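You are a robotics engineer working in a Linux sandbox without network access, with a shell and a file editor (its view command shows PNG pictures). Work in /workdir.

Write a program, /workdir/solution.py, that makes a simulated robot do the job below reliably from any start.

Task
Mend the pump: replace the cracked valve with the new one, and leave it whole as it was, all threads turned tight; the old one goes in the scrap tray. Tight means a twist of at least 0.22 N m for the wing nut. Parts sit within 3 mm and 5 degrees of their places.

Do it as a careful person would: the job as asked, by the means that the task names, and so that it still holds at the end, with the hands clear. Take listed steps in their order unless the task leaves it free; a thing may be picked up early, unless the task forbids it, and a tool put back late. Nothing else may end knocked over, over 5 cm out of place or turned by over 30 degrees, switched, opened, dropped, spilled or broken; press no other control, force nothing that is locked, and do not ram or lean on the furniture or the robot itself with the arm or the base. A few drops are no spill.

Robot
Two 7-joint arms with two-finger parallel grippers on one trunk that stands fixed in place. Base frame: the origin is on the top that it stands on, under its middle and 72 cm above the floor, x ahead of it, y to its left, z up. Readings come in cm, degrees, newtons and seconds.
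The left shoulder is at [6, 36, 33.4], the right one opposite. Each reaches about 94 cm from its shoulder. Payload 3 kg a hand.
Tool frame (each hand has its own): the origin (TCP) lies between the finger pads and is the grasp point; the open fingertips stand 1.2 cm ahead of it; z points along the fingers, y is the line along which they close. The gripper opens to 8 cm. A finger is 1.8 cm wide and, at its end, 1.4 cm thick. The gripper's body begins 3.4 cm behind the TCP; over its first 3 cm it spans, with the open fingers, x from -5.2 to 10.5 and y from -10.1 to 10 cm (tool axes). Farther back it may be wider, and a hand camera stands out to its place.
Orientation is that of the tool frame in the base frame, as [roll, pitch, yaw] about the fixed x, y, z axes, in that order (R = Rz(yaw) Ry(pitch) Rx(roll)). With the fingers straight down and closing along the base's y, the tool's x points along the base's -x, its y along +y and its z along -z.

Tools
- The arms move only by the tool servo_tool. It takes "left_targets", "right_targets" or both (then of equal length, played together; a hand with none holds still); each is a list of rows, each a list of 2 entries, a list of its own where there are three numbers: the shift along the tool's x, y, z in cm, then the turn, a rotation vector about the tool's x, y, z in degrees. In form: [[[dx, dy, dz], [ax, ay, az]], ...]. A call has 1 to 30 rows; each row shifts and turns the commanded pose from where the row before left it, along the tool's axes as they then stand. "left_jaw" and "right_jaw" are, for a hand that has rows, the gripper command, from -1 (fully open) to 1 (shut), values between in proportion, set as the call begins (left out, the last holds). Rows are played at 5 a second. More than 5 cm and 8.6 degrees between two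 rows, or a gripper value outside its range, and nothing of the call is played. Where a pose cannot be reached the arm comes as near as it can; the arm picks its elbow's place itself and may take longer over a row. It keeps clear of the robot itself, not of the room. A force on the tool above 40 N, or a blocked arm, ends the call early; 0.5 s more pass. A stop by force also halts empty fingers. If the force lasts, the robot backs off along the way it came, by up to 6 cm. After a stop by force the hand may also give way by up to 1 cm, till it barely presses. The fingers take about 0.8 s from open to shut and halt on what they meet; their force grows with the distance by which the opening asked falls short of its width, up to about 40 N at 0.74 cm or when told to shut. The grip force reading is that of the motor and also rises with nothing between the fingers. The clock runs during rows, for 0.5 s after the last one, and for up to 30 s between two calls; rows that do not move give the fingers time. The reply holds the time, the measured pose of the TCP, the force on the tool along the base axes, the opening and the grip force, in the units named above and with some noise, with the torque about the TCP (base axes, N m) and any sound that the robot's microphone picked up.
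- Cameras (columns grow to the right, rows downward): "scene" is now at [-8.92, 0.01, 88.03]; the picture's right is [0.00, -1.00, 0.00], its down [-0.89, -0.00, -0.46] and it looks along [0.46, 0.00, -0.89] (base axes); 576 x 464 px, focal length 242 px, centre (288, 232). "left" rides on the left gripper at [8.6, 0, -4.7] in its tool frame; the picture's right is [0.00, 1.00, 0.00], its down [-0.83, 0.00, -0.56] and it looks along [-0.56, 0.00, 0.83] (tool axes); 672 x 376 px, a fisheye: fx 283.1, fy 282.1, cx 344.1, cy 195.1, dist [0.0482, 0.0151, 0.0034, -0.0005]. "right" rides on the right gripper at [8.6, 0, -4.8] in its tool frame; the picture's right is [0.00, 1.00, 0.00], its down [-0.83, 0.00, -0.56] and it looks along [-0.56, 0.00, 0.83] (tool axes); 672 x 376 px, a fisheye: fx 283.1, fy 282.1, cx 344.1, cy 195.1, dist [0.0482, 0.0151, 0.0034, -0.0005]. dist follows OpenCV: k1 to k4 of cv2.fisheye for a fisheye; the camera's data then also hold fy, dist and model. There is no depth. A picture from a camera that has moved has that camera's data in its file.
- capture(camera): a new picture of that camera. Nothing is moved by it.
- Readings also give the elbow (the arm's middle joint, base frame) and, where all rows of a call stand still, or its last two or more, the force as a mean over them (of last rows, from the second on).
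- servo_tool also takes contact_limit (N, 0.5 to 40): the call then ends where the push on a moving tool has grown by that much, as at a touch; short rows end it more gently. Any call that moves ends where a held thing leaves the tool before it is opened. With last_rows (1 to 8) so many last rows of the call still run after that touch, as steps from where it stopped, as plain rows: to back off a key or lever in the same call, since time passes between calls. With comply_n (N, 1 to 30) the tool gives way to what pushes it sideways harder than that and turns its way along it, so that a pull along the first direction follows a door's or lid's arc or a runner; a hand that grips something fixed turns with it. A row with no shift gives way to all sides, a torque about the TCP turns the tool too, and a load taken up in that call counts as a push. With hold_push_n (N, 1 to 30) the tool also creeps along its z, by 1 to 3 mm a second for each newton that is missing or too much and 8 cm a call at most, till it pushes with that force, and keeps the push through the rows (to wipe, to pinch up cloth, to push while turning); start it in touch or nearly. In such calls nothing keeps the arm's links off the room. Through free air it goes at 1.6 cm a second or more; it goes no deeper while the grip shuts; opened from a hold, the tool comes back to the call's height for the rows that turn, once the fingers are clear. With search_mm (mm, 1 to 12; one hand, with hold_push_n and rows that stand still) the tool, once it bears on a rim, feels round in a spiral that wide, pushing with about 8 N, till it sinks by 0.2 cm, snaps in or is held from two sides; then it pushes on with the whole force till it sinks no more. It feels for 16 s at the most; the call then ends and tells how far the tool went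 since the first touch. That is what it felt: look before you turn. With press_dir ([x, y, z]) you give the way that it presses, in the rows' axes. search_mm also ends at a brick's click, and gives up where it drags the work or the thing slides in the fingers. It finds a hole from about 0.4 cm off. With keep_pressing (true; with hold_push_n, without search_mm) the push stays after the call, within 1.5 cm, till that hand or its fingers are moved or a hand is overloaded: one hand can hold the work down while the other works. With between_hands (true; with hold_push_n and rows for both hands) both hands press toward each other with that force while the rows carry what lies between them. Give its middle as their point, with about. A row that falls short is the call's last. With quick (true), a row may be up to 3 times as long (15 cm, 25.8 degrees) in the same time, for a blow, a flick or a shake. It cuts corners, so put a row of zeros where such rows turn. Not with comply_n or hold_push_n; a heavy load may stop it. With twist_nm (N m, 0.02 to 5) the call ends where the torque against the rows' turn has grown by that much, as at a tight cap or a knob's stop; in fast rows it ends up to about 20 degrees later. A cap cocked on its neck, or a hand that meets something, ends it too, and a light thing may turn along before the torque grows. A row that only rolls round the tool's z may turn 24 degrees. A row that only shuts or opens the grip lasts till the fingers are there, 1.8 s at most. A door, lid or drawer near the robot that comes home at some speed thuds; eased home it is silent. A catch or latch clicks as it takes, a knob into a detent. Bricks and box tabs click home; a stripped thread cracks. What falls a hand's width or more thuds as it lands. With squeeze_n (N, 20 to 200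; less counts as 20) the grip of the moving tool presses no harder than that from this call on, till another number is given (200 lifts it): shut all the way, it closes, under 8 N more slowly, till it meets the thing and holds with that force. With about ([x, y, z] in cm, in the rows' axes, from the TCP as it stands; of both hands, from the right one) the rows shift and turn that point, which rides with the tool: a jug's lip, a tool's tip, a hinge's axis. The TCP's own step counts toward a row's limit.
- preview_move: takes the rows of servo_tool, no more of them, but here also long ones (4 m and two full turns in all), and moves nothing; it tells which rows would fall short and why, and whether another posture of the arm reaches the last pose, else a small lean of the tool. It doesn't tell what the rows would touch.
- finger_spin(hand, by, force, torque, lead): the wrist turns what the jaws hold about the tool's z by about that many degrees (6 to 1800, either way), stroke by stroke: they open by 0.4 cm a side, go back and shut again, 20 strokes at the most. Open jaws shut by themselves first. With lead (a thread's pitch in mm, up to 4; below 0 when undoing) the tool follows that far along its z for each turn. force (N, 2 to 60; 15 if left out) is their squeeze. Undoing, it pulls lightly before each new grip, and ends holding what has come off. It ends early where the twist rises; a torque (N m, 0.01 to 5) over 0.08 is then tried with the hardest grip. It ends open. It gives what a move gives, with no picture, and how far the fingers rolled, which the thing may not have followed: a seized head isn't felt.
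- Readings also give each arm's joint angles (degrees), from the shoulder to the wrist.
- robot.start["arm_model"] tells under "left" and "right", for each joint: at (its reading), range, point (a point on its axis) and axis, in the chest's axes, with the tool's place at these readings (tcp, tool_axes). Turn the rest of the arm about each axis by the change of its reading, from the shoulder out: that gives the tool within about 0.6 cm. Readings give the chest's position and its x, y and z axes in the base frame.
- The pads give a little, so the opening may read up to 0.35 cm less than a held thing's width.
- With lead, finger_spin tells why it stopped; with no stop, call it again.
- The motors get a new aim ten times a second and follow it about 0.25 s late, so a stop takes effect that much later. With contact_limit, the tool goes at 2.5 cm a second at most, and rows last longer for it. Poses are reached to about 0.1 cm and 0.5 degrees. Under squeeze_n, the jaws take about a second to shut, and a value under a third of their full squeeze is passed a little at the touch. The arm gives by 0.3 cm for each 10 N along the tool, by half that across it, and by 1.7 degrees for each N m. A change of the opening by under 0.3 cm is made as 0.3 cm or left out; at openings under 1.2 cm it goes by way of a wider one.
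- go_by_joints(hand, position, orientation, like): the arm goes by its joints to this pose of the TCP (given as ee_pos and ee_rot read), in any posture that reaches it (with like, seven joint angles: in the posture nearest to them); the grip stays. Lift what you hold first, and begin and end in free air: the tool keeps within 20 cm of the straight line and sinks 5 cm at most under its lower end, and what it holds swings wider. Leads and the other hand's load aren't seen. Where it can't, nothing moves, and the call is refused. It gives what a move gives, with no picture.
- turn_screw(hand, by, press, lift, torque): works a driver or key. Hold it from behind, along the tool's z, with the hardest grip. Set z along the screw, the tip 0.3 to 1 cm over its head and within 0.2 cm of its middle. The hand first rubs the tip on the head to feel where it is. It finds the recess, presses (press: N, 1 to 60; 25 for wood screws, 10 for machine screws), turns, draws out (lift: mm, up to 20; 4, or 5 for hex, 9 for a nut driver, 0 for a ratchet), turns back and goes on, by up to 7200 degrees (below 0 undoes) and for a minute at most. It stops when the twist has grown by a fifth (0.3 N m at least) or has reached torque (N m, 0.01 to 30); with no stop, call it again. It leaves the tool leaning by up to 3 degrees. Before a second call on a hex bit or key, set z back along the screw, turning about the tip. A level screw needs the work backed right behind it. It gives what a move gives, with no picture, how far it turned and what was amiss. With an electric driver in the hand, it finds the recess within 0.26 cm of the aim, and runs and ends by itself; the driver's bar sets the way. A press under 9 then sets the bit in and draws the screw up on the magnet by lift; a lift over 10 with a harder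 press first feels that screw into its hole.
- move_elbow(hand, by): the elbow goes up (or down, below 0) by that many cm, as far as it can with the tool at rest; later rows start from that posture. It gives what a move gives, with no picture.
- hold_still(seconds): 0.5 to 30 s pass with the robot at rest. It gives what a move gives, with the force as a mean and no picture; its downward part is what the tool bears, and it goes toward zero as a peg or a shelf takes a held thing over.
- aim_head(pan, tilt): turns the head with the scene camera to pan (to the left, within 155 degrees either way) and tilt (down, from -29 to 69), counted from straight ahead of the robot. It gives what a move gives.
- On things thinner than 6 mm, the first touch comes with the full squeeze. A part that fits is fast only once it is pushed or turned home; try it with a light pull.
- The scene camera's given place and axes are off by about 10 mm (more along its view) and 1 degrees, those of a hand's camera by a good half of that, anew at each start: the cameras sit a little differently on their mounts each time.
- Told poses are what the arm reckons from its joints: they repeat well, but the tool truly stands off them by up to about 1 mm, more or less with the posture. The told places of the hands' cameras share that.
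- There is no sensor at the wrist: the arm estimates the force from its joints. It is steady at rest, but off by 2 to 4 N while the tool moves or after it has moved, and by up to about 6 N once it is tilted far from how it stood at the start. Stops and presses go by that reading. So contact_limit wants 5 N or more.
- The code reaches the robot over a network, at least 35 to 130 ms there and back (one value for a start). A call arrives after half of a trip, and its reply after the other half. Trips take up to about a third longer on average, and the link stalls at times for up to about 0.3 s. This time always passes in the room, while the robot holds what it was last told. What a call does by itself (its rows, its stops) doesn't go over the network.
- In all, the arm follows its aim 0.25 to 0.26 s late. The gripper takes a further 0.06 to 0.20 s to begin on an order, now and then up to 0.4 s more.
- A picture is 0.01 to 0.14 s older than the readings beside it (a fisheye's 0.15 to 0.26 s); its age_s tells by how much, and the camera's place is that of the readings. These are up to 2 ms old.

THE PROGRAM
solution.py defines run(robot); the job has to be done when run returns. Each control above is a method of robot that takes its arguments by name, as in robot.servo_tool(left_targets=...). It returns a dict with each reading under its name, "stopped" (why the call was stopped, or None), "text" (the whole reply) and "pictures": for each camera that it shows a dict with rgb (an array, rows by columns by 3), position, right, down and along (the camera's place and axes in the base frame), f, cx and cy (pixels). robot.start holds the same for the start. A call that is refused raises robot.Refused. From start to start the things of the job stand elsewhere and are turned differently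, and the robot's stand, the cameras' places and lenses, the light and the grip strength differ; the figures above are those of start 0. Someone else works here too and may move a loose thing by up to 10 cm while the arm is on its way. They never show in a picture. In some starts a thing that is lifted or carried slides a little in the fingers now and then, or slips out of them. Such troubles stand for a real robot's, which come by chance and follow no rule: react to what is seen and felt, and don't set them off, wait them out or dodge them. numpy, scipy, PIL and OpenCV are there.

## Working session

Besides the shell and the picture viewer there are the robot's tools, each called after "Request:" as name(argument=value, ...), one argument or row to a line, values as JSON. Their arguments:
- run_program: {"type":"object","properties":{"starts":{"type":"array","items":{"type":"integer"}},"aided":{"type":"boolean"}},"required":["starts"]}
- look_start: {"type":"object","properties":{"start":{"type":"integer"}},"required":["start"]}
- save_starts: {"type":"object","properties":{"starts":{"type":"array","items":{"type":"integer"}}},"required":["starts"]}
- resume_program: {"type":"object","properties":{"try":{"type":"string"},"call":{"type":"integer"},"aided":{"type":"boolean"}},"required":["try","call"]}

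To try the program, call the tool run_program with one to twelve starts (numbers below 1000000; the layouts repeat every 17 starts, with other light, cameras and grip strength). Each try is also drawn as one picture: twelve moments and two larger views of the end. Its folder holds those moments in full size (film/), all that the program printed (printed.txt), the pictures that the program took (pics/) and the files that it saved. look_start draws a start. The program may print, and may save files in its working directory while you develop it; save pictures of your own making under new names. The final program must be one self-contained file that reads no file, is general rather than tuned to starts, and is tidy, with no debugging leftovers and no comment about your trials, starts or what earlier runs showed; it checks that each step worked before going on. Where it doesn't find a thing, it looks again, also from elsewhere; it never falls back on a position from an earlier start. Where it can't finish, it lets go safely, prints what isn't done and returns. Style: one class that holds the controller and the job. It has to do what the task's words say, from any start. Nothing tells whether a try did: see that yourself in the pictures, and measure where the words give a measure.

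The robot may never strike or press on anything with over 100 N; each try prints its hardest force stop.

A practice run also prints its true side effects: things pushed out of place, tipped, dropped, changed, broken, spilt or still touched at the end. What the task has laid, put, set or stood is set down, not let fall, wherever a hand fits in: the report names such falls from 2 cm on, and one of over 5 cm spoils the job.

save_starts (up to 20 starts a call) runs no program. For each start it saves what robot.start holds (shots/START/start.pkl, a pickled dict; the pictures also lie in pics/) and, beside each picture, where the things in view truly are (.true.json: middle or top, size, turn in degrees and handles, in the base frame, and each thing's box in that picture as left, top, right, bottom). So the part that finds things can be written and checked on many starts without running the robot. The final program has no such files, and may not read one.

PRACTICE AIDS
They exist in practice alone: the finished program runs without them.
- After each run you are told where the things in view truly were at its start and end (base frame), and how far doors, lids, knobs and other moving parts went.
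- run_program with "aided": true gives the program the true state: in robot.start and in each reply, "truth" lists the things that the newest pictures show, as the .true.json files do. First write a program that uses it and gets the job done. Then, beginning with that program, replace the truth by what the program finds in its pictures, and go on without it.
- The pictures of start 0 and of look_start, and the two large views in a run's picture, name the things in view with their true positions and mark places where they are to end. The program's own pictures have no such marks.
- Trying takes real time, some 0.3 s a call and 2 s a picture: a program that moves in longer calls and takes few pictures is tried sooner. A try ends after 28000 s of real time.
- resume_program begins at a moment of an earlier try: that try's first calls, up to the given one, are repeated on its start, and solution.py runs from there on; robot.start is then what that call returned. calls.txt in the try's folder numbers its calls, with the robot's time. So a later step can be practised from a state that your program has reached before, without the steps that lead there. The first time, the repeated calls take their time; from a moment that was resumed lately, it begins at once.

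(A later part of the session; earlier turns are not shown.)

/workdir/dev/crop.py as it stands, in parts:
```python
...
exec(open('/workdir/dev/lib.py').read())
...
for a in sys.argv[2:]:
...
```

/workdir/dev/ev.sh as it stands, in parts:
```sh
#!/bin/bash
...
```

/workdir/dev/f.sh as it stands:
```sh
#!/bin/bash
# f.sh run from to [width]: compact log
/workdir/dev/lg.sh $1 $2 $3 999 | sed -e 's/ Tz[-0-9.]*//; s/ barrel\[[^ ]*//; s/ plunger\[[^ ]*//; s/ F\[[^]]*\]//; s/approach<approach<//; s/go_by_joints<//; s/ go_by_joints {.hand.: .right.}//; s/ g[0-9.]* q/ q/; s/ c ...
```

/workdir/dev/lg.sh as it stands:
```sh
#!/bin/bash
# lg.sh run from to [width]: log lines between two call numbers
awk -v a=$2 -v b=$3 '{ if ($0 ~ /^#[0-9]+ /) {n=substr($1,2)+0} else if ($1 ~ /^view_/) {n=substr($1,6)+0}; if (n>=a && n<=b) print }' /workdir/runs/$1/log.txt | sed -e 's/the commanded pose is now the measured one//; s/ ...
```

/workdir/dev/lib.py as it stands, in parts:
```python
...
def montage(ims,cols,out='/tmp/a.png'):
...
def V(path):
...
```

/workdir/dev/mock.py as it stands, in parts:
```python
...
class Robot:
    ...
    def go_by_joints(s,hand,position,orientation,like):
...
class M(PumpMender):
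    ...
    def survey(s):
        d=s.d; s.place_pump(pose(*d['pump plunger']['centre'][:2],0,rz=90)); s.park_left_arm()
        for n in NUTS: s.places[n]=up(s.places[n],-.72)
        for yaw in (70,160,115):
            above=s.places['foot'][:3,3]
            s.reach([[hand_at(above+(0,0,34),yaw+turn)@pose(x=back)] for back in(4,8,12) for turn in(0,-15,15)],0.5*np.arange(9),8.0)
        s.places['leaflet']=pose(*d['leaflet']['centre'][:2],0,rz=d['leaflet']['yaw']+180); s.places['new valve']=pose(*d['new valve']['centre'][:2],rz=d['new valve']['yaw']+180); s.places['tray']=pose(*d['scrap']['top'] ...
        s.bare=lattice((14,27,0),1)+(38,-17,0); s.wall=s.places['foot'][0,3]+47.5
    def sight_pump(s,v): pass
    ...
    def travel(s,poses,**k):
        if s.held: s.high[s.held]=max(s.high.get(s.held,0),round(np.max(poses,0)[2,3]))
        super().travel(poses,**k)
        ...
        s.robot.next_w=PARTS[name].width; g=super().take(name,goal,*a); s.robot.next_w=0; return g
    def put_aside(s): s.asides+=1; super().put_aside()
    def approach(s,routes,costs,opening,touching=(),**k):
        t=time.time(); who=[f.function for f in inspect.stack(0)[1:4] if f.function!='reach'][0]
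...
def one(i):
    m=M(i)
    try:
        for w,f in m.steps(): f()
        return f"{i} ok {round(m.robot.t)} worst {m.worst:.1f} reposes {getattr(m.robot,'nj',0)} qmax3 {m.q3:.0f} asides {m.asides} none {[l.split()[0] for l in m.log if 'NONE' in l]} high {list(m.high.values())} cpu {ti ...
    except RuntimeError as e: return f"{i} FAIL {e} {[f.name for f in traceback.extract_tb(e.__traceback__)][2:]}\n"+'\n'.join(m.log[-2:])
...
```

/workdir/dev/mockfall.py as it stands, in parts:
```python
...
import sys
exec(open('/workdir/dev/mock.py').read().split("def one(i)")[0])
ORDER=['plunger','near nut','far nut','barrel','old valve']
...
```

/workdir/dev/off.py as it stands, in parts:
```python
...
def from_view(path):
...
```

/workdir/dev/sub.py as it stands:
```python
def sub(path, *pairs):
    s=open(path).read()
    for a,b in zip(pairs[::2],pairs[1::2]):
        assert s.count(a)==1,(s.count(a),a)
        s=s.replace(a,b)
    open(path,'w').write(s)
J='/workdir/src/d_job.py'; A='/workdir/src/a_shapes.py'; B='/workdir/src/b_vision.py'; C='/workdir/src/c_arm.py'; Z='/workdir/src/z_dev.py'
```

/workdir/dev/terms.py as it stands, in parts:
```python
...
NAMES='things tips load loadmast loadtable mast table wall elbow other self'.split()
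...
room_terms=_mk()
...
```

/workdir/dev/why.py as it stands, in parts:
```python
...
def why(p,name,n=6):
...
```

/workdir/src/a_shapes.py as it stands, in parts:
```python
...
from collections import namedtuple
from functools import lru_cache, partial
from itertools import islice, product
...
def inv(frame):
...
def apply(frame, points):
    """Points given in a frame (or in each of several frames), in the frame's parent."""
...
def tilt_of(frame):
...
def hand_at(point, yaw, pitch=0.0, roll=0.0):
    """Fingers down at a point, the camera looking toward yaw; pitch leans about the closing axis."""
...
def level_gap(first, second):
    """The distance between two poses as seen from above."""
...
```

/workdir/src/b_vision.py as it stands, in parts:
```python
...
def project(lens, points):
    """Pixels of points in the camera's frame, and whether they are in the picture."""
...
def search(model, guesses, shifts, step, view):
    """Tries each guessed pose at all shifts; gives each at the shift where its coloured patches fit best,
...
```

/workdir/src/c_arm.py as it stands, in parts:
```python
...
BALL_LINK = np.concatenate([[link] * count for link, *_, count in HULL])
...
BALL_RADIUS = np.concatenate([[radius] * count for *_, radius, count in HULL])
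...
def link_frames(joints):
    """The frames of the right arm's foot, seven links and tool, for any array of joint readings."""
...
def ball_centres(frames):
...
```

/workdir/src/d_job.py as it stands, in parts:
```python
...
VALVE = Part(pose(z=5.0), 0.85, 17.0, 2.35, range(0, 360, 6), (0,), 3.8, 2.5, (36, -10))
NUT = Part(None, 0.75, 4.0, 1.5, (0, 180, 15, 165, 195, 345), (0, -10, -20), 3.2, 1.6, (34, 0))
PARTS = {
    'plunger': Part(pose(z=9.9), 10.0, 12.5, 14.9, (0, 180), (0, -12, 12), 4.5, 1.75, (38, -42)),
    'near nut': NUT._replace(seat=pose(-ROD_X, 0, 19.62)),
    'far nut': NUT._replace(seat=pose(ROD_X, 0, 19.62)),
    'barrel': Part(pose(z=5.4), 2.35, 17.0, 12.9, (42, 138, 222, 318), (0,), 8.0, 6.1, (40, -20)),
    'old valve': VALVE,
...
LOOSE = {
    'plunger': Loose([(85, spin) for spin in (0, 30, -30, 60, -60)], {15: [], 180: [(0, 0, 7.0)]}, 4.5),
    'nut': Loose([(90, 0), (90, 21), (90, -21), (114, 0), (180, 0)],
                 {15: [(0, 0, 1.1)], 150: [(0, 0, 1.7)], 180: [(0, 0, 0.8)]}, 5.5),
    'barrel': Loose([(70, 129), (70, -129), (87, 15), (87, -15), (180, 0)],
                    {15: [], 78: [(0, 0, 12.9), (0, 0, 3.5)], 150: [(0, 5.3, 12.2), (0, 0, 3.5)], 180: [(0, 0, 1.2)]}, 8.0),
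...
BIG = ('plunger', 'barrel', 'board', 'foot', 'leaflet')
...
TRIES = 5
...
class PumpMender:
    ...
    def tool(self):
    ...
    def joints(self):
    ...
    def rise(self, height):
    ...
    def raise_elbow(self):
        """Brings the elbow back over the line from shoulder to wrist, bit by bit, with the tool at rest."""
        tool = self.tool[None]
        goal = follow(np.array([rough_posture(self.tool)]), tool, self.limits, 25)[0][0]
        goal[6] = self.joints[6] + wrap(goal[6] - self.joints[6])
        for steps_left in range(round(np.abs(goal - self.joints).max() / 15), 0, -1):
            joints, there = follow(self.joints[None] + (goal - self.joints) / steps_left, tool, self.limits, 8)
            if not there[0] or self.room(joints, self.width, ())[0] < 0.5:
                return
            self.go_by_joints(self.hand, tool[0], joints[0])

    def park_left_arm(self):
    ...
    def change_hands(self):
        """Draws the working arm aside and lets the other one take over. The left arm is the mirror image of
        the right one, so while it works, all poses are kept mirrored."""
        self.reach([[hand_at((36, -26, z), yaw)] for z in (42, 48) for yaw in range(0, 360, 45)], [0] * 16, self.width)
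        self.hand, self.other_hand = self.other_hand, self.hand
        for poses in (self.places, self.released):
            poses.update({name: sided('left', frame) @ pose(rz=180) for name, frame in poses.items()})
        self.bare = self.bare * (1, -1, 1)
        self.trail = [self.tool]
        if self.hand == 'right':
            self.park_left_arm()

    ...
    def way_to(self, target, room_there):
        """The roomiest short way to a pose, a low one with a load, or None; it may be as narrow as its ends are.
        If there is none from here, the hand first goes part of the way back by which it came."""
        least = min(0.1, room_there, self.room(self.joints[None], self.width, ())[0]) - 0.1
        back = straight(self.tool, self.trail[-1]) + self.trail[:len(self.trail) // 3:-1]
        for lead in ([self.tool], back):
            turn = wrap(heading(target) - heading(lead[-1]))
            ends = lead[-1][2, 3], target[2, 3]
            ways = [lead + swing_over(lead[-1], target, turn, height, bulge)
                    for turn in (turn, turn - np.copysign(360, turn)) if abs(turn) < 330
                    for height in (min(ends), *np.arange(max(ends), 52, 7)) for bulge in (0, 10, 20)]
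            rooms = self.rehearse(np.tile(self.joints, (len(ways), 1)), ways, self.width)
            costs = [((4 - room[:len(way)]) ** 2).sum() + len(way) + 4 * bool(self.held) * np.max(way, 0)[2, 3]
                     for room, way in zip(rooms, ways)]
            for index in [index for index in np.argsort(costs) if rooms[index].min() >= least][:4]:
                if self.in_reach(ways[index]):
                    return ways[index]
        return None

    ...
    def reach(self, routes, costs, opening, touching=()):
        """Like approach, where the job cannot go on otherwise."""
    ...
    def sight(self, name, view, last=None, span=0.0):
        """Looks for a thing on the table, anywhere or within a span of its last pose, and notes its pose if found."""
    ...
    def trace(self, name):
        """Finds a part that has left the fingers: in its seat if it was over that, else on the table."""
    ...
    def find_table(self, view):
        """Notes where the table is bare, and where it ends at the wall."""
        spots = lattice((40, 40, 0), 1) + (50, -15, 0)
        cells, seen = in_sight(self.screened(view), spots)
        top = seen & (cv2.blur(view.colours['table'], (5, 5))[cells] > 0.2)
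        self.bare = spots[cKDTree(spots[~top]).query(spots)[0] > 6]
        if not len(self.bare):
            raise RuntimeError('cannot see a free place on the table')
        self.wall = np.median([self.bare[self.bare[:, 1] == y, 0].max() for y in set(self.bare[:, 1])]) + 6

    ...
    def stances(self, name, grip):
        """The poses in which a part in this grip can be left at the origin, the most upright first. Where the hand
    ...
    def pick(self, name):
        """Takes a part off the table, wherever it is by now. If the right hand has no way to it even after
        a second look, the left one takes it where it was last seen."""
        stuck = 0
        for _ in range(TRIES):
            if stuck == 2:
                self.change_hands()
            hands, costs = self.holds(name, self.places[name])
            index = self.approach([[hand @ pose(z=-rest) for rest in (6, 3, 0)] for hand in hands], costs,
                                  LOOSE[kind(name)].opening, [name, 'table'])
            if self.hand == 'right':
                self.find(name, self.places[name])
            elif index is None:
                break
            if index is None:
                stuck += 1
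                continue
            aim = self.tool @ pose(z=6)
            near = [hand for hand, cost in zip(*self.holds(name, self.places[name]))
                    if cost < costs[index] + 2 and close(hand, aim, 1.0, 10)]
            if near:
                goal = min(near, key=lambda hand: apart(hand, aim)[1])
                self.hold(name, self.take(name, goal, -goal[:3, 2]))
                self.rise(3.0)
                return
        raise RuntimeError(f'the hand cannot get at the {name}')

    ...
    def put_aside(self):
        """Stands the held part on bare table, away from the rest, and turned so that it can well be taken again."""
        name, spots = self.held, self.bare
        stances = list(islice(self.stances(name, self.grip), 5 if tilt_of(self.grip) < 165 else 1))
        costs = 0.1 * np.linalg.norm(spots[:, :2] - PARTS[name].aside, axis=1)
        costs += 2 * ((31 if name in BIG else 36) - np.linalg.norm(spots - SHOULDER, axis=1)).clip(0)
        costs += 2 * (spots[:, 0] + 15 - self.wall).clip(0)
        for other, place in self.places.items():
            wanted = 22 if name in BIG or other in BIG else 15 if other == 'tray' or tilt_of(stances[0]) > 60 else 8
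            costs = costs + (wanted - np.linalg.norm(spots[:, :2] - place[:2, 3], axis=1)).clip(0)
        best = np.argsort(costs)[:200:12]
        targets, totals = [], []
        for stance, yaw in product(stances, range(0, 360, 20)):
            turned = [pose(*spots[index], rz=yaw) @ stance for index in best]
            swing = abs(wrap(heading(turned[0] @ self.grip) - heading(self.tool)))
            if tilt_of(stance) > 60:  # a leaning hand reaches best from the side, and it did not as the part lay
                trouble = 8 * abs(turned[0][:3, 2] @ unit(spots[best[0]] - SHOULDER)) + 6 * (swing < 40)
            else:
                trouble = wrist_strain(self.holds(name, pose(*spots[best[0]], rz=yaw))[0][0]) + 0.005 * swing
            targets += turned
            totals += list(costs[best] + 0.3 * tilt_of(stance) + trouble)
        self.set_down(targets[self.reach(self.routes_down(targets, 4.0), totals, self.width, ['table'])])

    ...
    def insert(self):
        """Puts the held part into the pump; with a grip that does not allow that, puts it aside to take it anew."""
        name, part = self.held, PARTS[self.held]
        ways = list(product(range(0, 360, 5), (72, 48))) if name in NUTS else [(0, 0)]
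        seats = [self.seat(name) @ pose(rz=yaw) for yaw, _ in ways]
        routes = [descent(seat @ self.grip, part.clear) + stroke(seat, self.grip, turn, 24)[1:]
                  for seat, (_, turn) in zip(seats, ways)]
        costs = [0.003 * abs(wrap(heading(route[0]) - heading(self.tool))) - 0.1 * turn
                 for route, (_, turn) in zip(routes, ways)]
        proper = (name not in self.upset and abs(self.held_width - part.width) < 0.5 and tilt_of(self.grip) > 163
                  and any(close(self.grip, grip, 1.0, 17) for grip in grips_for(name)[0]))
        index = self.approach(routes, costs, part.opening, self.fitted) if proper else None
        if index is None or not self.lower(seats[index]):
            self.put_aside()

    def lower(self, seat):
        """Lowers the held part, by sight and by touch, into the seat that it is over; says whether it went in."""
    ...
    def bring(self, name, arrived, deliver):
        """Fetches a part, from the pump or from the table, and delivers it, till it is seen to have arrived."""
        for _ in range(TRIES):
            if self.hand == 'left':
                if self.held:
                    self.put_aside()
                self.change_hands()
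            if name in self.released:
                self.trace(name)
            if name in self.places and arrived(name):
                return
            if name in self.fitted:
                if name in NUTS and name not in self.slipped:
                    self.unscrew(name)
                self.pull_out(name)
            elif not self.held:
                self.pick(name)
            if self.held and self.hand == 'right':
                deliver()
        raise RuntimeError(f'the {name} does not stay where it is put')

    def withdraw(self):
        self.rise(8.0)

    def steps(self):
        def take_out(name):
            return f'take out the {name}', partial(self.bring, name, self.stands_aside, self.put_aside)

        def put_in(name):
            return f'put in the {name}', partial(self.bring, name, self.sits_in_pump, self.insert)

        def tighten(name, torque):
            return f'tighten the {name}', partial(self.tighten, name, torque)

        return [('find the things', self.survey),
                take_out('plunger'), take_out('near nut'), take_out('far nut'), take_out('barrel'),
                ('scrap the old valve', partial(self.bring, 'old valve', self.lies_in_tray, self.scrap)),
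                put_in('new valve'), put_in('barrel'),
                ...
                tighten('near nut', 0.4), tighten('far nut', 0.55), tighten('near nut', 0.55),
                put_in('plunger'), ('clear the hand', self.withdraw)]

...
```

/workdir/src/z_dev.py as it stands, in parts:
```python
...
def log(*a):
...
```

```bash
cd /workdir; dev/f.sh 023_start133 279 283 170 | head -22; python dev/crop.py nut 023_start133/282:70 023_start133/272:70 023_start133/287:30
```

```text
#279 447.2 pick 12 {jaw-0.38} p[36.67,-11.42,6.94] r[-179.6,24.7,74.6] w5.49 q[ 66 17 -22 142 -8 44 -204] 
 reach [ 36.08 -13.95 1.49] yaw 255 lean [ 0. -25.] room 0.6 of 192
 view_282 right new[0.3,22.4,1.1]/-159/0 nut[36.0,-14.3,0.8]/-23/90 nut[33.9,0.0,1.2]/81/0
 locate ? span (2,2,0) -> [ 35.74 -15.2 0.87 0.34 -0.75 68.77] score 0.23 share 0.38
 locate ? span (2,2,0) -> [ 36.09 -14.61 0.8 64.94 99. 110.88] score 0.34 share 0.48
 locate ? span (2,2,0) -> [ 35.94 -14.58 0.78 -9.37 113.23 110.15] score 0.29 share 0.46
 locate ? span (2,2,0) -> [ 36.02 -14.4 0.78 40.03 128. 88.72] score 0.25 share 0.58
 locate ? span (2,2,0) -> [ 36.44 -13.14 1.5 -179.04 17.41 1.29] score 0.23 share 0.46
 sight far nut NONE upset
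 locate ? span (13,13,0) -> [ 35.74 -15.2 0.87 0.34 -0.75 68.77] score 0.23 share 0.38
 locate ? span (13,13,0) -> [ 36.09 -14.61 0.8 64.94 99. 110.88] score 0.34 share 0.48
 locate ? span (13,13,0) -> [ 35.94 -14.58 0.78 -9.37 113.23 110.15] score 0.29 share 0.46
 locate ? span (13,13,0) -> [ 36.02 -14.4 0.78 40.03 128. 88.72] score 0.25 share 0.58
 locate ? span (13,13,0) -> [ 36.44 -13.14 1.5 -179.04 17.41 1.29] score 0.23 share 0.46
 sight far nut NONE upset
```

View /tmp/a.png

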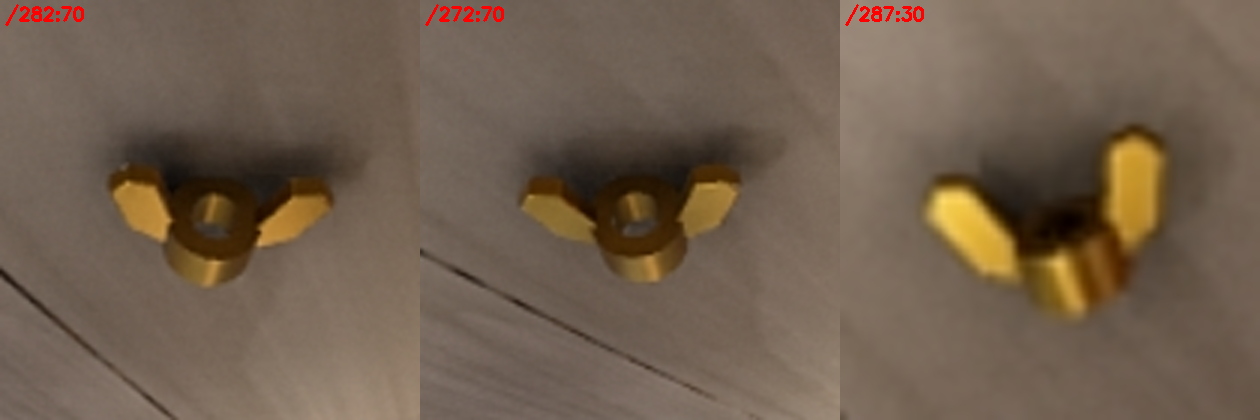

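```bash
cd /workdir; export OMP_NUM_THREADS=1; python - <<'E'
exec(open('dev/sub.py').read())
sub(J,"(90, 0), (90, 21), (90, -21)","(90, 0), (90, 14), (90, -14)")
E
grep "view_\|NONE of" runs/023_start132/log.txt | tail -22 | cut -c1-16 | tr '\n' ' '; echo; grep -B3 "NONE of" runs/023_start134/log.txt | grep view_ | tail -1 | cut -c1-150
cat > /tmp/t.py <<'E'
__name__='x'
exec(open('/workdir/dev/why.py').read())
for p in ('023_start133/view_282','023_start133/view_272'):
    m,v,d=from_view(f'/workdir/runs/{p}.pkl'); print(m.sight('far nut',v,m.places['far nut'],2),[ (round(r.score,2),round(r.share,2)) for r,t in LAST[-6:]])
why('023_start133/view_148','far nut',4)
why('023_start138/view_298','old valve',4)
why('023_start132/view_745','far nut',4)
E
python /tmp/t.py
```

```text
   view_633 righ    view_638 righ    view_645 righ    view_650 righ    view_655 righ    view_660 righ    view_666 righ    view_671 righ    view_676 righ    view_681 righ    view_687 righ    view_692 righ    view_698 righ    view_703 righ    view_709 righ    view_714 righ    view_719 righ    view_724 righ    view_730 righ    view_735 righ    view_740 righ    view_745 righ 
True [(np.float64(0.23), np.float64(0.38)), (np.float64(0.55), np.float64(0.9)), (np.float64(0.35), np.float64(0.48)), (np.float64(0.34), np.float64(0.61)), (np.float64(0.25), np.float64(0.58)), (np.float64(0.23), np.float64(0.46))]
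True [(np.float64(0.24), np.float64(0.44)), (np.float64(0.5), np.float64(0.86)), (np.float64(0.33), np.float64(0.58)), (np.float64(0.33), np.float64(0.53)), (np.float64(0.3), np.float64(0.42)), (np.float64(0.23), np.float64(0.45))]
023_start133/view_148 [24.76 16.9   1.23] 114 wall 57.0 {'foot': array([12., 15.]), 'leaflet': array([33., 36.]), 'new valve': array([ 1., 22.]), 'tray': array([16., -4.]), 'plunger': array([ 38., -38.]), 'near nut': array([34.,  0.]), 'far nut': array([25., 17.])}
   25 15.0 things -0.5 q [ 64.  37.   5. 116.  12.  39.  33.]
   -20 15.0 things -0.6 tips 2.0 q [ 59.  35.  11. 124.  22.  24.  67.]
   -200 -15.0 things -0.6 tips 2.0 q [  59.   35.   11.  124.   22.   24. -113.]
   -5 15.0 things -0.6 q [ 60.  35.   9. 121.  19.  30.  55.]
023_start138/view_298 [ 50.68 -18.45   0.  ] 0 wall 58.0 {'foot': array([12., 15.]), 'leaflet': array([32., 41.]), 'new valve': array([19., -7.]), 'tray': array([  4., -21.]), 'plunger': array([ 38., -41.]), 'near nut': array([34., -0.]), 'far nut': array([34., -8.]), 'barrel': array([ 44., -20.]), 'old valve': array([ 51., -18.])}
   -5 0.0 things -1.3 wall 0.9 q [ 30.  27.  -7. 135. -14.  23.  42.]
   -17 0.0 things -1.3 wall 1.2 q [ 21.  26.   0. 139.   0.  15.  38.]
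   -259 50.0 wall -1.4 tips -0.8 things -0.6 q [ 58.  37. -22. 125. -47.  50. -19.]
   -11 0.0 things -1.4 wall 0.7 q [ 29.  27.  -6. 135. -13.  24.  46.]
023_start132/view_745 [ 58.57 -11.68   0.81] 87 wall 64.0 {'foot': array([17., 20.]), 'leaflet': array([49., 40.]), 'tray': array([  9., -16.]), 'plunger': array([ 36., -25.]), 'near nut': array([34., -0.]), 'far nut': array([ 59., -12.]), 'old valve': array([  9., -16.])}
   10 -25.0 table 0.6 wall 0.6 q [ 41.  41. -17. 127. -15. -11.  36.]
   -5 -25.0 table 0.6 wall 0.6 q [ 50.  42. -26. 125. -28.  -5.  66.]
   -20 -25.0 table 0.6 wall 0.6 q [ 51.  42. -26. 122. -35.   4.  88.]
   25 -25.0 wall 0.5 table 0.6 things 1.8 q [ 25.  40.   0. 128.   0. -13.  -0.]
```

```bash
cd /workdir; export OMP_NUM_THREADS=1; dev/ev.sh 023_start134 "take out the plunger" plunger 26 200; dev/ev.sh 023_start139 "take out the barrel" barrel 40 200
```

```text
DROP plunger [38.83 -3.04 22.4 -0.18 -0.62 86.03]
 view_37 plunger[49.2,14.9,2.8]/125/85 sight plunger NONE upset
 reach [ 38.25 -11.02 22. ] yaw 86 lean [ 0. -0.] room 4.0 of 9
 view_42 plunger[49.1,15.1,2.8]/124/85 sight plunger NONE upset
 reach [46.02 0.46 22. ] yaw 206 lean [-0. 0.] room 4.0 of 9
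 view_47 plunger[49.1,15.1,2.8]/126/85 sight plunger NONE upset
 reach [32.2 1.45 22. ] yaw 326 lean [0. 0.] room 4.0 of 9
 view_53 plunger[49.1,15.1,2.8]/126/85 sight plunger NONE upset
 reach [ 29.88 -14.39 32. ] yaw 170 lean [-0. -0.] room 4.0 of 9
 view_60 plunger[49.1,15.1,2.8]/126/85 sight plunger NONE upset
 reach [28. 2.07 32. ] yaw 120 lean [-0. -0.] room 4.0 of 9
 view_65 plunger[49.1,15.1,2.8]/126/85 sight plunger NONE upset
 reach [ 30. -12. 32.] yaw 0 lean [0. 0.] room 4.0 of 9
 view_72 plunger[49.1,15.1,2.8]/126/85 sight plunger [41.91 11.79 2.24] yaw 124 tilt 86 upset
 reach NONE of 16 best room -1.7
 view_74 plunger[49.1,15.1,2.8]/126/85 sight plunger [41.97 11.68 2.24] yaw 124 tilt 86 upset
 reach NONE of 16 best room -1.7
 view_76 plunger[49.1,15.1,2.8]/126/85 sight plunger [41.99 11.69 2.26] yaw 124 tilt 86 upset
 reach [ 36. -26. 42.] yaw 45 lean [0. 0.] room 4.0 of 16
 reach NONE of 16 best room -1.7
!!! ('the hand cannot get at the plunger') ['bring:1418','pick:1187']
 reach [ 36. -26. 42.] yaw 45 lean [0. 0.] room 4.0 of 16
 reach NONE of 16 best room -1.7
 view_99 plunger[49.1,15.1,2.8]/126/85 sight plunger [41.88 11.61 2.1 ] yaw 126 tilt 85 upset
 reach NONE of 16 best room -1.6
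 view_101 plunger[49.1,15.1,2.8]/126/85 sight plunger [41.88 11.6 2.1 ] yaw 126 tilt 85 upset
DROP barrel [24.72 9.14 17.72 0.35 0.19 86.93]
 view_170 barrel[35.5,4.5,5.9]/-50/87 sight barrel [29.34 0.45 2.54] yaw 129 tilt 86 upset
 reach [31.99 2.56 3.14] yaw 39 lean [ 0. -15.] room 0.2 of 32
 view_175 barrel[35.5,4.5,5.9]/-50/87 sight barrel [29.52 0.69 2.52] yaw 129 tilt 87 upset
#178 264.0 take<pick<bring 3 {lim12} p[32.28,2.78,3.08] w7.99 
#179 265.6 take<pick<bring 1 {jaw1.0} p[32.21,2.77,3.08] w4.98 
#182 273.2 approach<approach<reach 18 p[47.16,-28.32,12.64] w4.9 STOP stopped in row 18 : the force on the tool passed its limit at 40 N (the readings are from after the stop); 
!!! ('the hand did not get where it should (stopped in row 18 : the force on the tool passed its limit at 40 N (the readings are from after the stop); )') ['bring:1420','put_aside:1224','reach:834','a
#188 286.1 approach<approach<reach 2 p[43.1,-15.73,13.12] w2.23 STOP stopped in row 2 : the force on the tool passed its limit at 42 N (the readings are from after the stop); 
!!! ('the barrel slipped out of the fingers') ['bring:1420','put_aside:1224','reach:834','approach:1560','approach:824','travel:1595','travel:675','play:666','call:647']
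 view_192 barrel[39.1,-16.6,7.3]/-137/180 sight barrel [ 36.97 -14.47 14.46] yaw 44 tilt 180 upset
 reach [ 37.19 -14.73 13.48] yaw 311 lean [-0. 55.] room 0.5 of 192
 view_197 barrel[39.1,-16.6,7.3]/-137/180 sight barrel [ 37. -14.36 14.34] yaw 43 tilt 180 upset
#200 305.9 take<pick<bring 4 {lim12} p[37.18,-14.56,13.37] w7.97 
#201 307.6 take<pick<bring 1 {jaw1.0} p[37.18,-14.58,13.38] w4.96 
#205 322.6 approach<approach<reach 25 p[48.5,-13.4,14.05] w4.9 STOP stopped in row 25 : the force on the tool passed its limit at 40 N (the readings are from after the stop); 
!!! ('the hand did not get where it should (stopped in row 25 : the force on the tool passed its limit at 40 N (the readings are from after the stop); )') ['bring:1420','put_aside:1224','reach:834','a
#209 328.1 approach<approach<reach 6 p[48.57,-13.28,12.56] w4.9 STOP stopped in row 6 : the force on the tool passed its limit at 40 N (the readings are from after the stop); 
!!! ('the hand did not get where it should (stopped in row 6 : the force on the tool passed its limit at 40 N (the readings are from after the stop); )') ['bring:1420','put_aside:1224','reach:834','ap
RESULT take out the barrel FAILED 1 102
```

```bash
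cd /workdir; export OMP_NUM_THREADS=1; grep "^#182 \|^#188 \|^#205 \|^#209 " runs/023_start139/log.txt | cut -c1-190; cat > /tmp/t.py <<'E'
__name__='x'
exec(open('/workdir/dev/why.py').read())
import re
m,v,d=from_view('/workdir/runs/023_start139/view_197.pkl'); print('wall',m.wall,{k:v[:2,3].round() for k,v in m.places.items() if k not in m.fitted})
for l in open('/workdir/runs/023_start139/log.txt'):
    if re.match(r'#(182|188|205|209) ',l):
        q=np.array([float(x) for x in re.search(r' q\[([^]]*)\]',l).group(1).split()]); b=ball_centres(link_frames(q)); k=np.argmax(b[:,0]+BALL_RADIUS); j=np.argmin(b[BALL_LINK>=3,2]-BALL_RADIUS[BALL_LINK>=3])
        print(l[:5],'front',BALL_LINK[k],b[k].round(1),BALL_RADIUS[k], dict(zip(NAMES,room_terms(m,q[None],5,())[:,0].round(1).tolist())))
E
python /tmp/t.py; ls runs/023_start139/film | head -20
```

```text
#182 273.2 approach<approach<reach 18  p[47.16, -28.32, 12.64] r[179.5, 15.4, -69.9] F[-0.5, 0.5, -2.6] Tz0.06 w4.9 g23.8 q[  19    4  -11  149   28   34 -127] STOP stopped in row 18 (right 
#188 286.1 approach<approach<reach 2  p[43.1, -15.73, 13.12] r[-150.6, 12.8, 116.3] F[0.4, -0.4, -0.9] Tz-0.02 w2.23 g0.1 q[ 27  15   5 129 -10  67 106] STOP stopped in row 2 (right hand): t
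#205 322.6 approach<approach<reach 25  p[48.5, -13.4, 14.05] r[167.6, 38.7, 63.1] F[-0.9, 1.7, -1.1] Tz0.11 w4.9 g24.2 q[  31   22    7  119  -31   73 -191] STOP stopped in row 25 (right han
#209 328.1 approach<approach<reach 6  p[48.57, -13.28, 12.56] r[168.2, 38.1, 63.1] F[0.8, 1.6, -7.2] Tz0.03 w4.9 g24.3 q[  44   24   -7  120  -26   69 -194] STOP stopped in row 6 (right hand
wall 60.0 {'leaflet': array([36., 38.]), 'new valve': array([21., -7.]), 'tray': array([  5., -21.]), 'plunger': array([ 38., -42.]), 'near nut': array([34.,  0.]), 'far nut': array([34., -8.]), 'barrel': array([ 37., -14.])}
#182  front 7 [ 55.7 -28.6  24.3] 2.5 {'things': 3.7, 'tips': 8.6, 'load': 8.9, 'loadmast': inf, 'loadtable': 11.2, 'mast': inf, 'table': 13.5, 'wall': 1.8, 'elbow': 6.4, 'other': 56.4, 'self': 9.6}
#188  front 6 [52.  -6.  34.4] 4.8 {'things': 3.3, 'tips': 0.6, 'load': 0.9, 'loadmast': inf, 'loadtable': 10.6, 'mast': inf, 'table': 12.1, 'wall': 3.2, 'elbow': 7.0, 'other': 41.1, 'self': 12.7}
#205  front 8 [ 56.4 -10.5  21.7] 3.1 {'things': 4.0, 'tips': 5.4, 'load': 5.7, 'loadmast': inf, 'loadtable': 12.4, 'mast': inf, 'table': 10.6, 'wall': 0.5, 'elbow': 6.8, 'other': 37.6, 'self': 13.9}
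#209  front 8 [ 56.1 -10.9  19.4] 3.1 {'things': 3.0, 'tips': 4.9, 'load': 5.2, 'loadmast': inf, 'loadtable': 10.3, 'mast': inf, 'table': 8.4, 'wall': 0.8, 'elbow': 6.8, 'other': 37.4, 'self': 13.8}
00_0s.png
01_12s.png
02_38s.png
03_57s.png
04_84s.png
05_103s.png
06_132s.png
07_161s.png
08_206s.png
09_244s.png
10_303s.png
11_354s.png
```

```bash
cd /workdir; export OMP_NUM_THREADS=1; cat > /tmp/t.py <<'E'
__name__='x'
exec(open('/workdir/dev/off.py').read())
ims=[]
vs=sorted(int(p.split('_')[-1][:-4]) for p in glob.glob('/workdir/runs/023_start139/view_*.pkl')); print(vs[:2],vs[-6:])
for n in (vs[0],170,192,197):
    v,d=V(f'/workdir/runs/023_start139/view_{n}.pkl'); im=v.lens['rgb'][:,:,::-1].copy()
    for x,c in ((55,(0,255,0)),(60,(0,0,255))):
        p,ok=project(v.lens,apply(inv(v.camera),[(x,y,0) for y in range(-48,30,2)]))
        for q in p[ok]: cv2.circle(im,tuple(q.round().astype(int).tolist()),1,c,-1)
    ims.append(cv2.resize(im,(672,int(672*im.shape[0]/im.shape[1])))[:376])
montage(ims,2)
E
python /tmp/t.py
```

```text
[1, 8] [153, 158, 170, 175, 192, 197]
```

View /tmp/a.png

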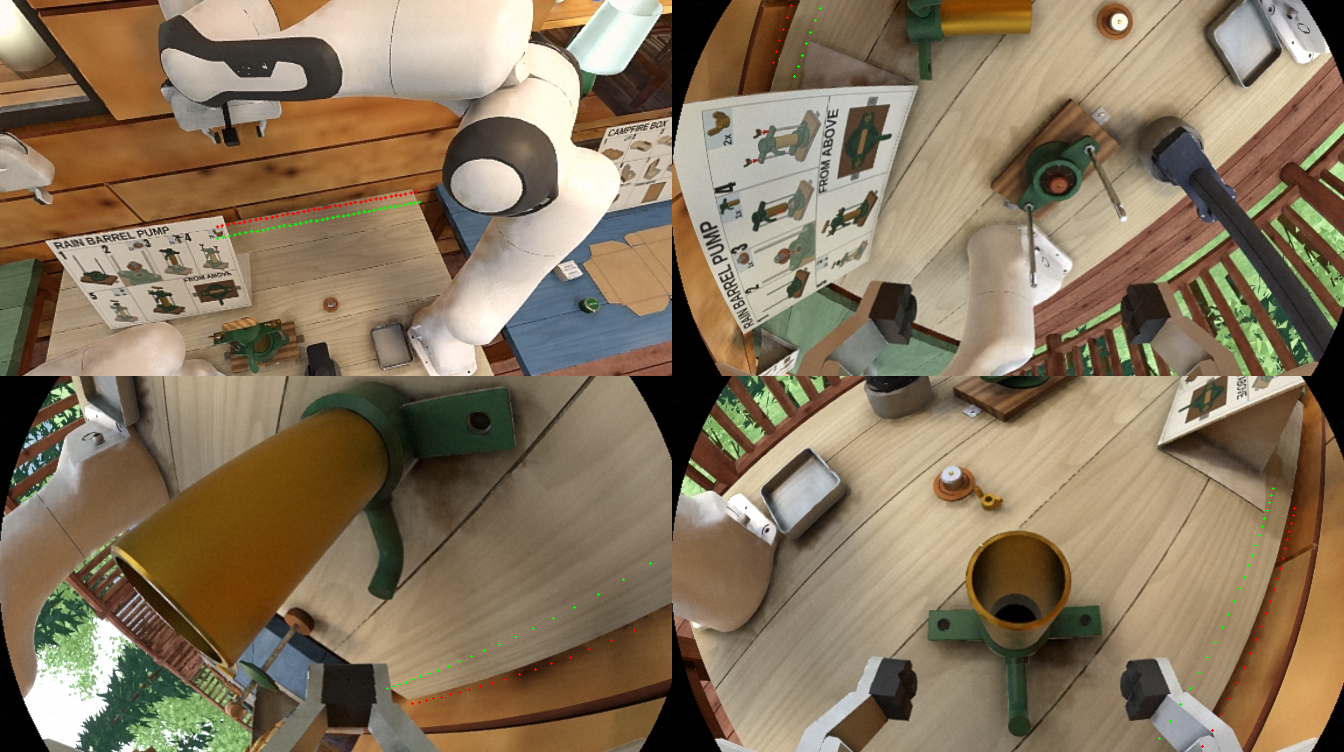

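```bash
cd /workdir; export OMP_NUM_THREADS=1; cat > /tmp/t.py <<'E'
__name__='x'
exec(open('/workdir/dev/why.py').read())
for r in sorted(glob.glob('/workdir/runs/02[23]_*')):
    s=sorted(glob.glob(r+'/snap_*.pkl'),key=lambda p:int(p.split('_')[-1][:-4]))[1]; s=L(s); print(round(s['wall']-s['places']['foot'][0,3],1),int(s['bare'][:,1].min()),end=' | ')
print()
for w in ((0,0,7),(0,0,3.5),(0,0,0.75),(0,0,12.4)):
    LOOSE['plunger'].waists[180][:]=[w]; why('023_start134/view_101','plunger',2)
E
python /tmp/t.py | grep -v "^023"
```

```text
46.0 -40 | 44.0 -39 | 46.0 -40 | 48.2 -55 | 45.0 -40 | 48.0 -42 | 47.0 -41 | 46.5 -42 | 46.9 -41 | 48.0 -43 | 47.0 -42 | 46.0 -36 | 47.1 -36 | 45.0 -41 | 46.1 -36 | 46.0 -41 | 47.1 -46 | 48.0 -43 | 46.0 -41 | 48.0 -42 | 45.5 -55 | 48.1 -42 | 47.1 -42 | 47.1 -42 | 
   -153 30.0 things -1.6 tips -0.4 load -0.1 q [  73.   46.  -25.  115.  -24.   -6. -123.]
   27 -25.0 things -1.8 tips -0.6 load -0.3 q [ 65.  44. -17. 114. -19.   1.  47.]
   -153 45.0 tips -0.4 things -0.3 load -0.1 q [104.  65. -54. 124. -21. -27. -99.]
   27 -25.0 things -0.8 tips -0.4 load -0.1 q [ 70.  42. -20. 121. -22.  -3.  53.]
   27 -25.0 tips 0.5 load 0.8 things 1.0 q [ 75.  41. -24. 125. -25.  -5.  58.]
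   27 -15.0 things 0.1 tips 0.5 load 0.8 q [ 61.  37.  -9. 122. -13.   8.  40.]
   -153 55.0 things -3.0 tips -0.9 load -0.6 q [  97.   76.  -54.  109.   -8.  -27. -106.]
   27 -25.0 things -3.0 tips 0.3 load 0.6 q [ 59.  48. -12. 103. -16.   7.  41.]
```

```bash
cd /workdir; export OMP_NUM_THREADS=1; dev/ev.sh 023_start136 "put in the barrel" barrel 9 200; dev/ev.sh 023_start143 "put in the barrel" barrel 9 200
```

```text
DROP barrel [23.9 7.41 22.48 0.23 0.21 88.47]
 view_245 barrel[19.9,5.2,5.0]/-87/48 sight barrel NONE upset
 reach [29.1 1.34 22. ] yaw 131 lean [0. 0.] room 4.0 of 9
 view_250 barrel[19.9,5.2,5.0]/-87/48 sight barrel NONE upset
 reach [29.49 13.13 22. ] yaw 226 lean [0. 0.] room 4.0 of 9
 view_255 barrel[19.9,5.2,5.0]/-87/48 sight barrel NONE upset
 reach [17.39 2.76 22. ] yaw 36 lean [-0. -0.] room 2.5 of 9
 view_260 barrel[19.9,5.2,5.0]/-87/48 sight barrel NONE upset
 reach [ 29.88 -14.39 32. ] yaw 170 lean [-0. -0.] room 4.0 of 9
DROP barrel [35.81 -1.84 22.45 0.15 0.43 84.3 ]
 view_294 barrel[16.1,-20.7,8.2]/-103/175 sight barrel NONE upset
 reach [40.55 -8.28 22. ] yaw 126 lean [-0. 0.] room 4.0 of 9
 view_299 barrel[16.1,-20.7,8.2]/-103/175 sight barrel NONE upset
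 reach [41.81 3.45 22. ] yaw 221 lean [0. 0.] room 4.0 of 9
 view_304 barrel[16.1,-20.7,8.2]/-103/175 sight barrel NONE upset
 reach [27.86 -2.73 22. ] yaw 6 lean [0. 0.] room 4.0 of 9
 view_309 barrel[16.1,-20.7,8.2]/-103/175 sight barrel NONE upset
 reach [ 29.88 -14.39 32. ] yaw 170 lean [-0. -0.] room 4.0 of 9
```

```bash
cd /workdir; export OMP_NUM_THREADS=1; python dev/crop.py barrel 023_start136/250:150 023_start136/255:150 023_start143/304:150 && echo ok
```

```text
ok
```

View /tmp/a.png

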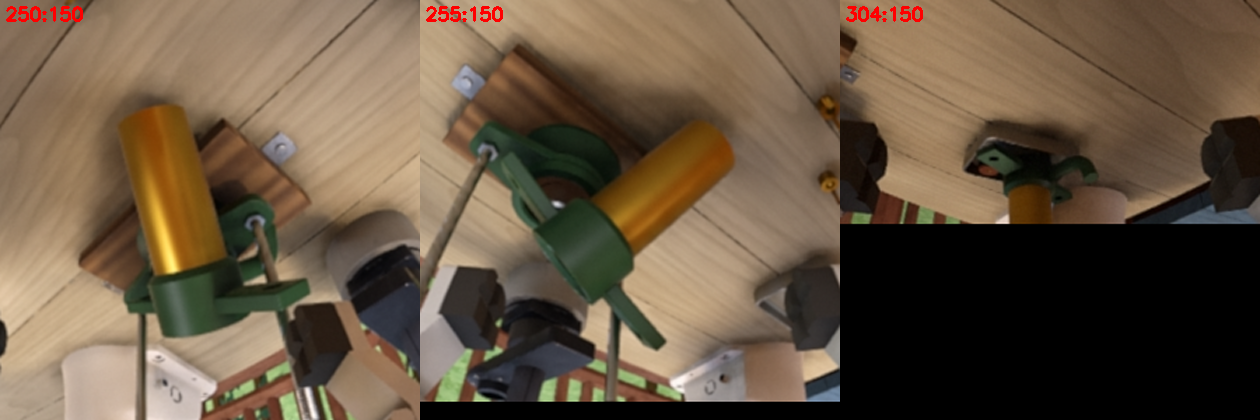

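```bash
cd /workdir; grep -B3 -A1 "REFUSED" runs/023_start134/log.txt | sed 's/ F\[[^]]*\]//; s/go_by_joints {.hand.: //' | cut -c1-220 | head -12; grep -A3 "^RESULT scrap" runs/023_start138/log.txt | cut -c1-260; for r in 019_start102 019_start113 022_start125; do grep -A14 "=== take out the plunger" runs/$r/log.txt | grep "reach \[" | tail -1; done
```

```text
=== take out the plunger (snap_141) t=237.3 cpu=70
#143 244.2 approach<approach<reach 30 {'left_jaw': -1.0} p[37.48, 26.06, 44.58] r[178.3, 3.2, 135.5] Tz-0.04 w8.0 g0.0 q[-64 -78  42 137  47 108 -78]  left joints allow a turn about the tool's z of: [10.0, -210.0]
#144 245.7 approach<approach<reach 2 {'left_jaw': -1.0} p[36.06, 26.13, 42.05] r[179.7, 0.0, 135.1] Tz-0.1 w8.0 g0.0 q[-76 -93  42 138  52 122 -89]  left joints allow a turn about the tool's z of: [0.0, -210.0]
#145 go_by_joints REFUSED it found no way there; nothing moved
!!!  Refused('it found no way there; nothing moved') ['bring:1408', 'change_hands:723', 'reach:834', 'approach:1560', 'approach:827', 'raise_elbow:712', 'go_by_joints:699', 'call:641', 'f:1497', 'call:67', '_answer:53']
RESULT take out the plunger FAILED 1 221
#146 246.7 back_off<give_up 1  p[36.06, 26.14, 42.05] r[179.7, 0.0, 135.0] Tz-0.05 w8.0 g0.1 q[-76 -93  42 138  52 122 -89]  left joints allow a turn about the tool's z of: [0.0, -210.0]
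#147 go_by_joints REFUSED it found no way there; nothing moved
#148 247.8 back_off<<module> 1  p[36.05, 26.14, 42.05] r[179.7, 0.0, 135.1] Tz-0.05 w8.0 g0.1 q[-76 -93  42 138  52 122 -89]  left joints allow a turn about the tool's z of: [0.0, -210.0]
#149 go_by_joints REFUSED it found no way there; nothing moved
#150 248.8 back_off<<module> 1  p[36.05, 26.14, 42.05] r[179.7, 0.0, 135.1] Tz-0.05 w8.0 g0.1 q[-76 -93  42 138  52 122 -89]  left joints allow a turn about the tool's z of: [0.0, -210.0]
#151 go_by_joints REFUSED it found no way there; nothing moved
RESULT scrap the old valve FAILED 1 204
#302 431.8 back_off<give_up 1  p[12.85, 25.1, 115.17] r[-0.9, 80.0, -58.8] F[1.9, 3.1, -1.9] Tz0.09 w8.0 g0.1 q[ 56 -35   0  55   2  60  -1]  left joints allow a turn about the tool's z of: [220.0, -130.0]
#303 432.8 go_by_joints<raise_elbow<back_off go_by_joints {'hand': 'left'} p[12.87, 25.12, 115.17] r[-1.0, 80.0, -58.9] F[2.0, 3.9, -1.7] Tz0.06 w8.0 g0.0 q[ 47 -35  -1  55  13  61  -5]  
#304 433.9 go_by_joints<raise_elbow<back_off go_by_joints {'hand': 'left'} p[12.87, 25.12, 115.17] r[-1.0, 80.0, -58.9] F[2.0, 3.5, -1.6] Tz-0.06 w8.0 g0.0 q[ 39 -35  -1  54  23  62  -8]  
      reach [16.99  9.98 24.8 ] yaw 89 lean [0. 0.] room 1.3 of 6 cpu 0.2
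      reach [ 38.03 -40.98  14.92] yaw 80 lean [-0.1 -0.1] room 4.0 of 306 cpu 0.4
      reach [ 38.27 -15.72  22.  ] yaw 86 lean [0. 0.] room 4.0 of 9 cpu 0.1
```

```bash
cd /workdir; export OMP_NUM_THREADS=1; python - <<'E'
exec(open('dev/sub.py').read())
sub(J,
"4.5, 1.75, (38, -42))","4.5, 1.75, (42, -30))",
"8.0, 6.1, (40, -20))","8.0, 6.1, (41, -11))",
"3.2, 1.6, (34, 0))","3.2, 1.6, (33, 2))",
"180: [(0, 0, 7.0)]}, 4.5)","180: [(0, 0, 7.0), (0, 0, 0.75)]}, 6.0)",
"4 * bool(self.held) * np.max(way, 0)[2, 3]","4 * bool(self.held) * np.mean(way, 0)[2, 3]",
"for y in set(self.bare[:, 1])]) + 6","for y in set(self.bare[:, 1])]) + 3",
"(spots[:, 0] + 15 - self.wall)","(spots[:, 0] + 12 - self.wall)",
"wanted = 22 if name in BIG or other in BIG else 15 if other == 'tray' or tilt_of(stances[0]) > 60 else 8",
"wanted = 21 if other in BIG else 15 if name in BIG or other == 'tray' or tilt_of(stances[0]) > 60 else 8",
"""            self.go_by_joints(self.hand, tool[0], joints[0])
""","""            with suppress(self.robot.Refused):
                self.go_by_joints(self.hand, tool[0], joints[0])
""",
"""        self.reach([[hand_at((36, -26, z), yaw)] for z in (42, 48) for yaw in range(0, 360, 45)], [0] * 16, self.width)
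""","""        if self.tool[2, 3] < 70:
            spots = [[hand_at((36, -26, z), yaw)] for z in (42, 48) for yaw in range(0, 360, 45)]
            self.reach(spots, [0] * len(spots), self.width)
""",
'''        """Takes a part off the table, wherever it is by now. If the right hand has no way to it even after
        a second look, the left one takes it where it was last seen."""
        stuck = 0
        for _ in range(TRIES):
            if stuck == 2:
                self.change_hands()
''','''        """Takes a part off the table, wherever it is by now. If the right hand has no way to it even after a second
        look, it takes a tall part that stands in the way instead, or else leaves the part to the left hand."""
        stuck = 0
        for _ in range(TRIES):
            if stuck == 2:
                for other in {'barrel', 'plunger'} - {name, *self.fitted, *self.upset}:
                    if level_gap(self.places[other], self.places[name]) < 17 and (name not in BIG or name in self.upset):
                        return self.pick(other)
                self.change_hands()
''',
"""            if self.hand == 'left':
                if self.held:
                    self.put_aside()
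                self.change_hands()
            if name in self.released:
                self.trace(name)
""","""            if self.held and (self.held != name or self.hand == 'left'):
                self.put_aside()
            if self.hand == 'left':
                self.change_hands()
            for part in list(self.released):
                self.trace(part)
""",
"            if self.held and self.hand == 'right':\n                deliver()","            if self.held == name and self.hand == 'right':\n                deliver()",
"""            self.put_aside()
        self.withdraw()
""","""            self.put_aside()
""",
"""    def withdraw(self):
        self.rise(8.0)

""","",
"('clear the hand', self.withdraw)","('clear the hand', partial(self.rise, 8.0))",
)
sub(A,"from functools","from contextlib import suppress\nfrom functools")
sub('dev/mock.py',"s.wall=s.places['foot'][0,3]+47.5","s.wall=s.places['foot'][0,3]+43.5",
"s.high[s.held]=max(s.high.get(s.held,0),round(np.max(poses,0)[2,3]))","s.high.setdefault(s.held,[]).extend([f'{np.mean(poses,0)[2,3]:.0f}/{len(poses)}'] if len(poses)>5 and level_gap(poses[0],poses[-1])>8 else [])",
"high {list(s.high.values())}" if False else "high {list(m.high.values())}","high {' '.join(','.join(v) for v in m.high.values())} {[m.spots[k] for k in m.spots]}",
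"def put_aside(s): s.asides+=1; super().put_aside()","def put_aside(s):\n        s.asides+=1; n=s.held; super().put_aside(); s.__dict__.setdefault('spots',{})[n]=','.join(f'{x:.0f}' for x in s.released[n][:2,3])")
E
time python dev/mock.py $(seq 0 16) | sed "s/reposes/rp/; s/'//g" | cut -c1-250
```

```text
0 ok 483 worst 0.3 rp 20 qmax3 22 asides 5 none [] high 28/18,28/18 15/16,15/16 15/17,15/17 26/14,26/14 18/23 11/32,15/17 [42,-30, 38,1, 32,-5, 49,-10, 38,9] cpu 26
1 ok 428 worst 0.1 rp 10 qmax3 24 asides 4 none [] high 28/21,28/21 15/11,15/16 15/19,15/14 26/15,26/15 18/23 15/19 [42,-30, 33,2, 30,-6, 44,-10] cpu 22
2 ok 429 worst 0.7 rp 11 qmax3 25 asides 4 none [] high 28/21,28/21 15/16,15/16 15/20,15/20 26/13,26/13 18/23 15/16 [42,-30, 33,2, 33,-6, 44,10] cpu 22
3 ok 417 worst 0.7 rp 7 qmax3 24 asides 4 none [] high 28/21,28/21 15/16,15/16 22/17,15/14 26/15,26/15 18/23 15/16 [42,-30, 33,2, 30,-6, 44,-9] cpu 20
4 ok 455 worst 0.4 rp 19 qmax3 20 asides 4 none [] high 28/17,28/17 15/16,15/16 15/18,15/18 32/17,26/14 18/37 15/15 [42,-30, 33,2, 35,-6, 45,6] cpu 22
5 ok 425 worst 0.5 rp 8 qmax3 24 asides 4 none [] high 28/21,28/21 15/16,15/16 15/20,15/15 26/15,26/15 18/23 15/18 [42,-30, 33,2, 40,-3, 44,9] cpu 21
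6 ok 427 worst 0.7 rp 10 qmax3 24 asides 4 none [] high 28/21,28/21 15/16,15/16 15/20,15/15 26/13,26/13 18/23 15/15 [42,-30, 33,2, 36,-6, 44,10] cpu 21
7 ok 444 worst 0.9 rp 10 qmax3 24 asides 5 none [insert] high 28/21,28/21 15/16,15/16 15/20,15/15 26/15,26/15 23/19 6/8,15/20 [42,-30, 33,2, 40,-3, 34,-14, 41,8] cpu 24
8 ok 447 worst 0.7 rp 13 qmax3 24 asides 5 none [insert] high 28/21,28/21 15/16,15/16 15/16,15/17 26/15,26/15 18/23 6/16,15/16 [42,-30, 33,2, 33,10, 44,-9, 24,-3] cpu 23
9 ok 409 worst 0.5 rp 3 qmax3 24 asides 4 none [] high 28/21,28/21 15/16,15/16 21/15,21/15 26/15,26/15 18/23 15/14 [42,-30, 33,2, 37,9, 44,-9] cpu 21
10 ok 459 worst 0.7 rp 14 qmax3 25 asides 5 none [insert] high 28/21,28/21 15/16,15/16 15/20,15/15 26/19,26/20 23/26 12/18,15/12 [42,-30, 33,2, 40,-2, 30,-13, 40,6] cpu 24
11 ok 424 worst 0.9 rp 9 qmax3 25 asides 4 none [] high 28/20,28/20 15/15,15/15 15/16,15/17 26/14,26/15 18/23 15/15 [42,-30, 33,1, 37,8, 46,-9] cpu 21
12 ok 452 worst 0.9 rp 16 qmax3 24 asides 4 none [] high 28/22,28/22 15/16,15/16 15/14,15/14 26/20,26/20 23/26 15/17 [42,-30, 33,2, 41,2, 30,-13] cpu 23
13 ok 477 worst 0.7 rp 16 qmax3 24 asides 5 none [] high 28/22,28/22 15/16,15/16 15/14,15/14 26/20,26/20 23/26 20/36,15/15 [42,-30, 33,2, 41,2, 30,-13, 48,-3] cpu 28
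14 ok 506 worst 0.3 rp 20 qmax3 25 asides 6 none [pick, pick, insert] high 28/21,28/21 15/16,15/16 15/15,15/15 26/20,26/20 18/15 33/42,21/14 [42,-30, 33,2, 40,-3, 30,-14, 41,5] cpu 35
15 ok 430 worst 0.3 rp 10 qmax3 24 asides 4 none [] high 28/22,28/22 15/16,15/16 15/14,15/14 26/20,26/20 23/26 22/17 [42,-30, 33,2, 41,2, 32,-13] cpu 21
16 ok 429 worst 0.4 rp 10 qmax3 24 asides 4 none [] high 28/21,28/21 15/16,15/16 15/15,15/15 26/19,26/20 23/26 22/17 [42,-30, 33,2, 40,-2, 30,-13] cpu 21
real	3m35.972s
user	6m30.297s
sys	0m7.893s
```

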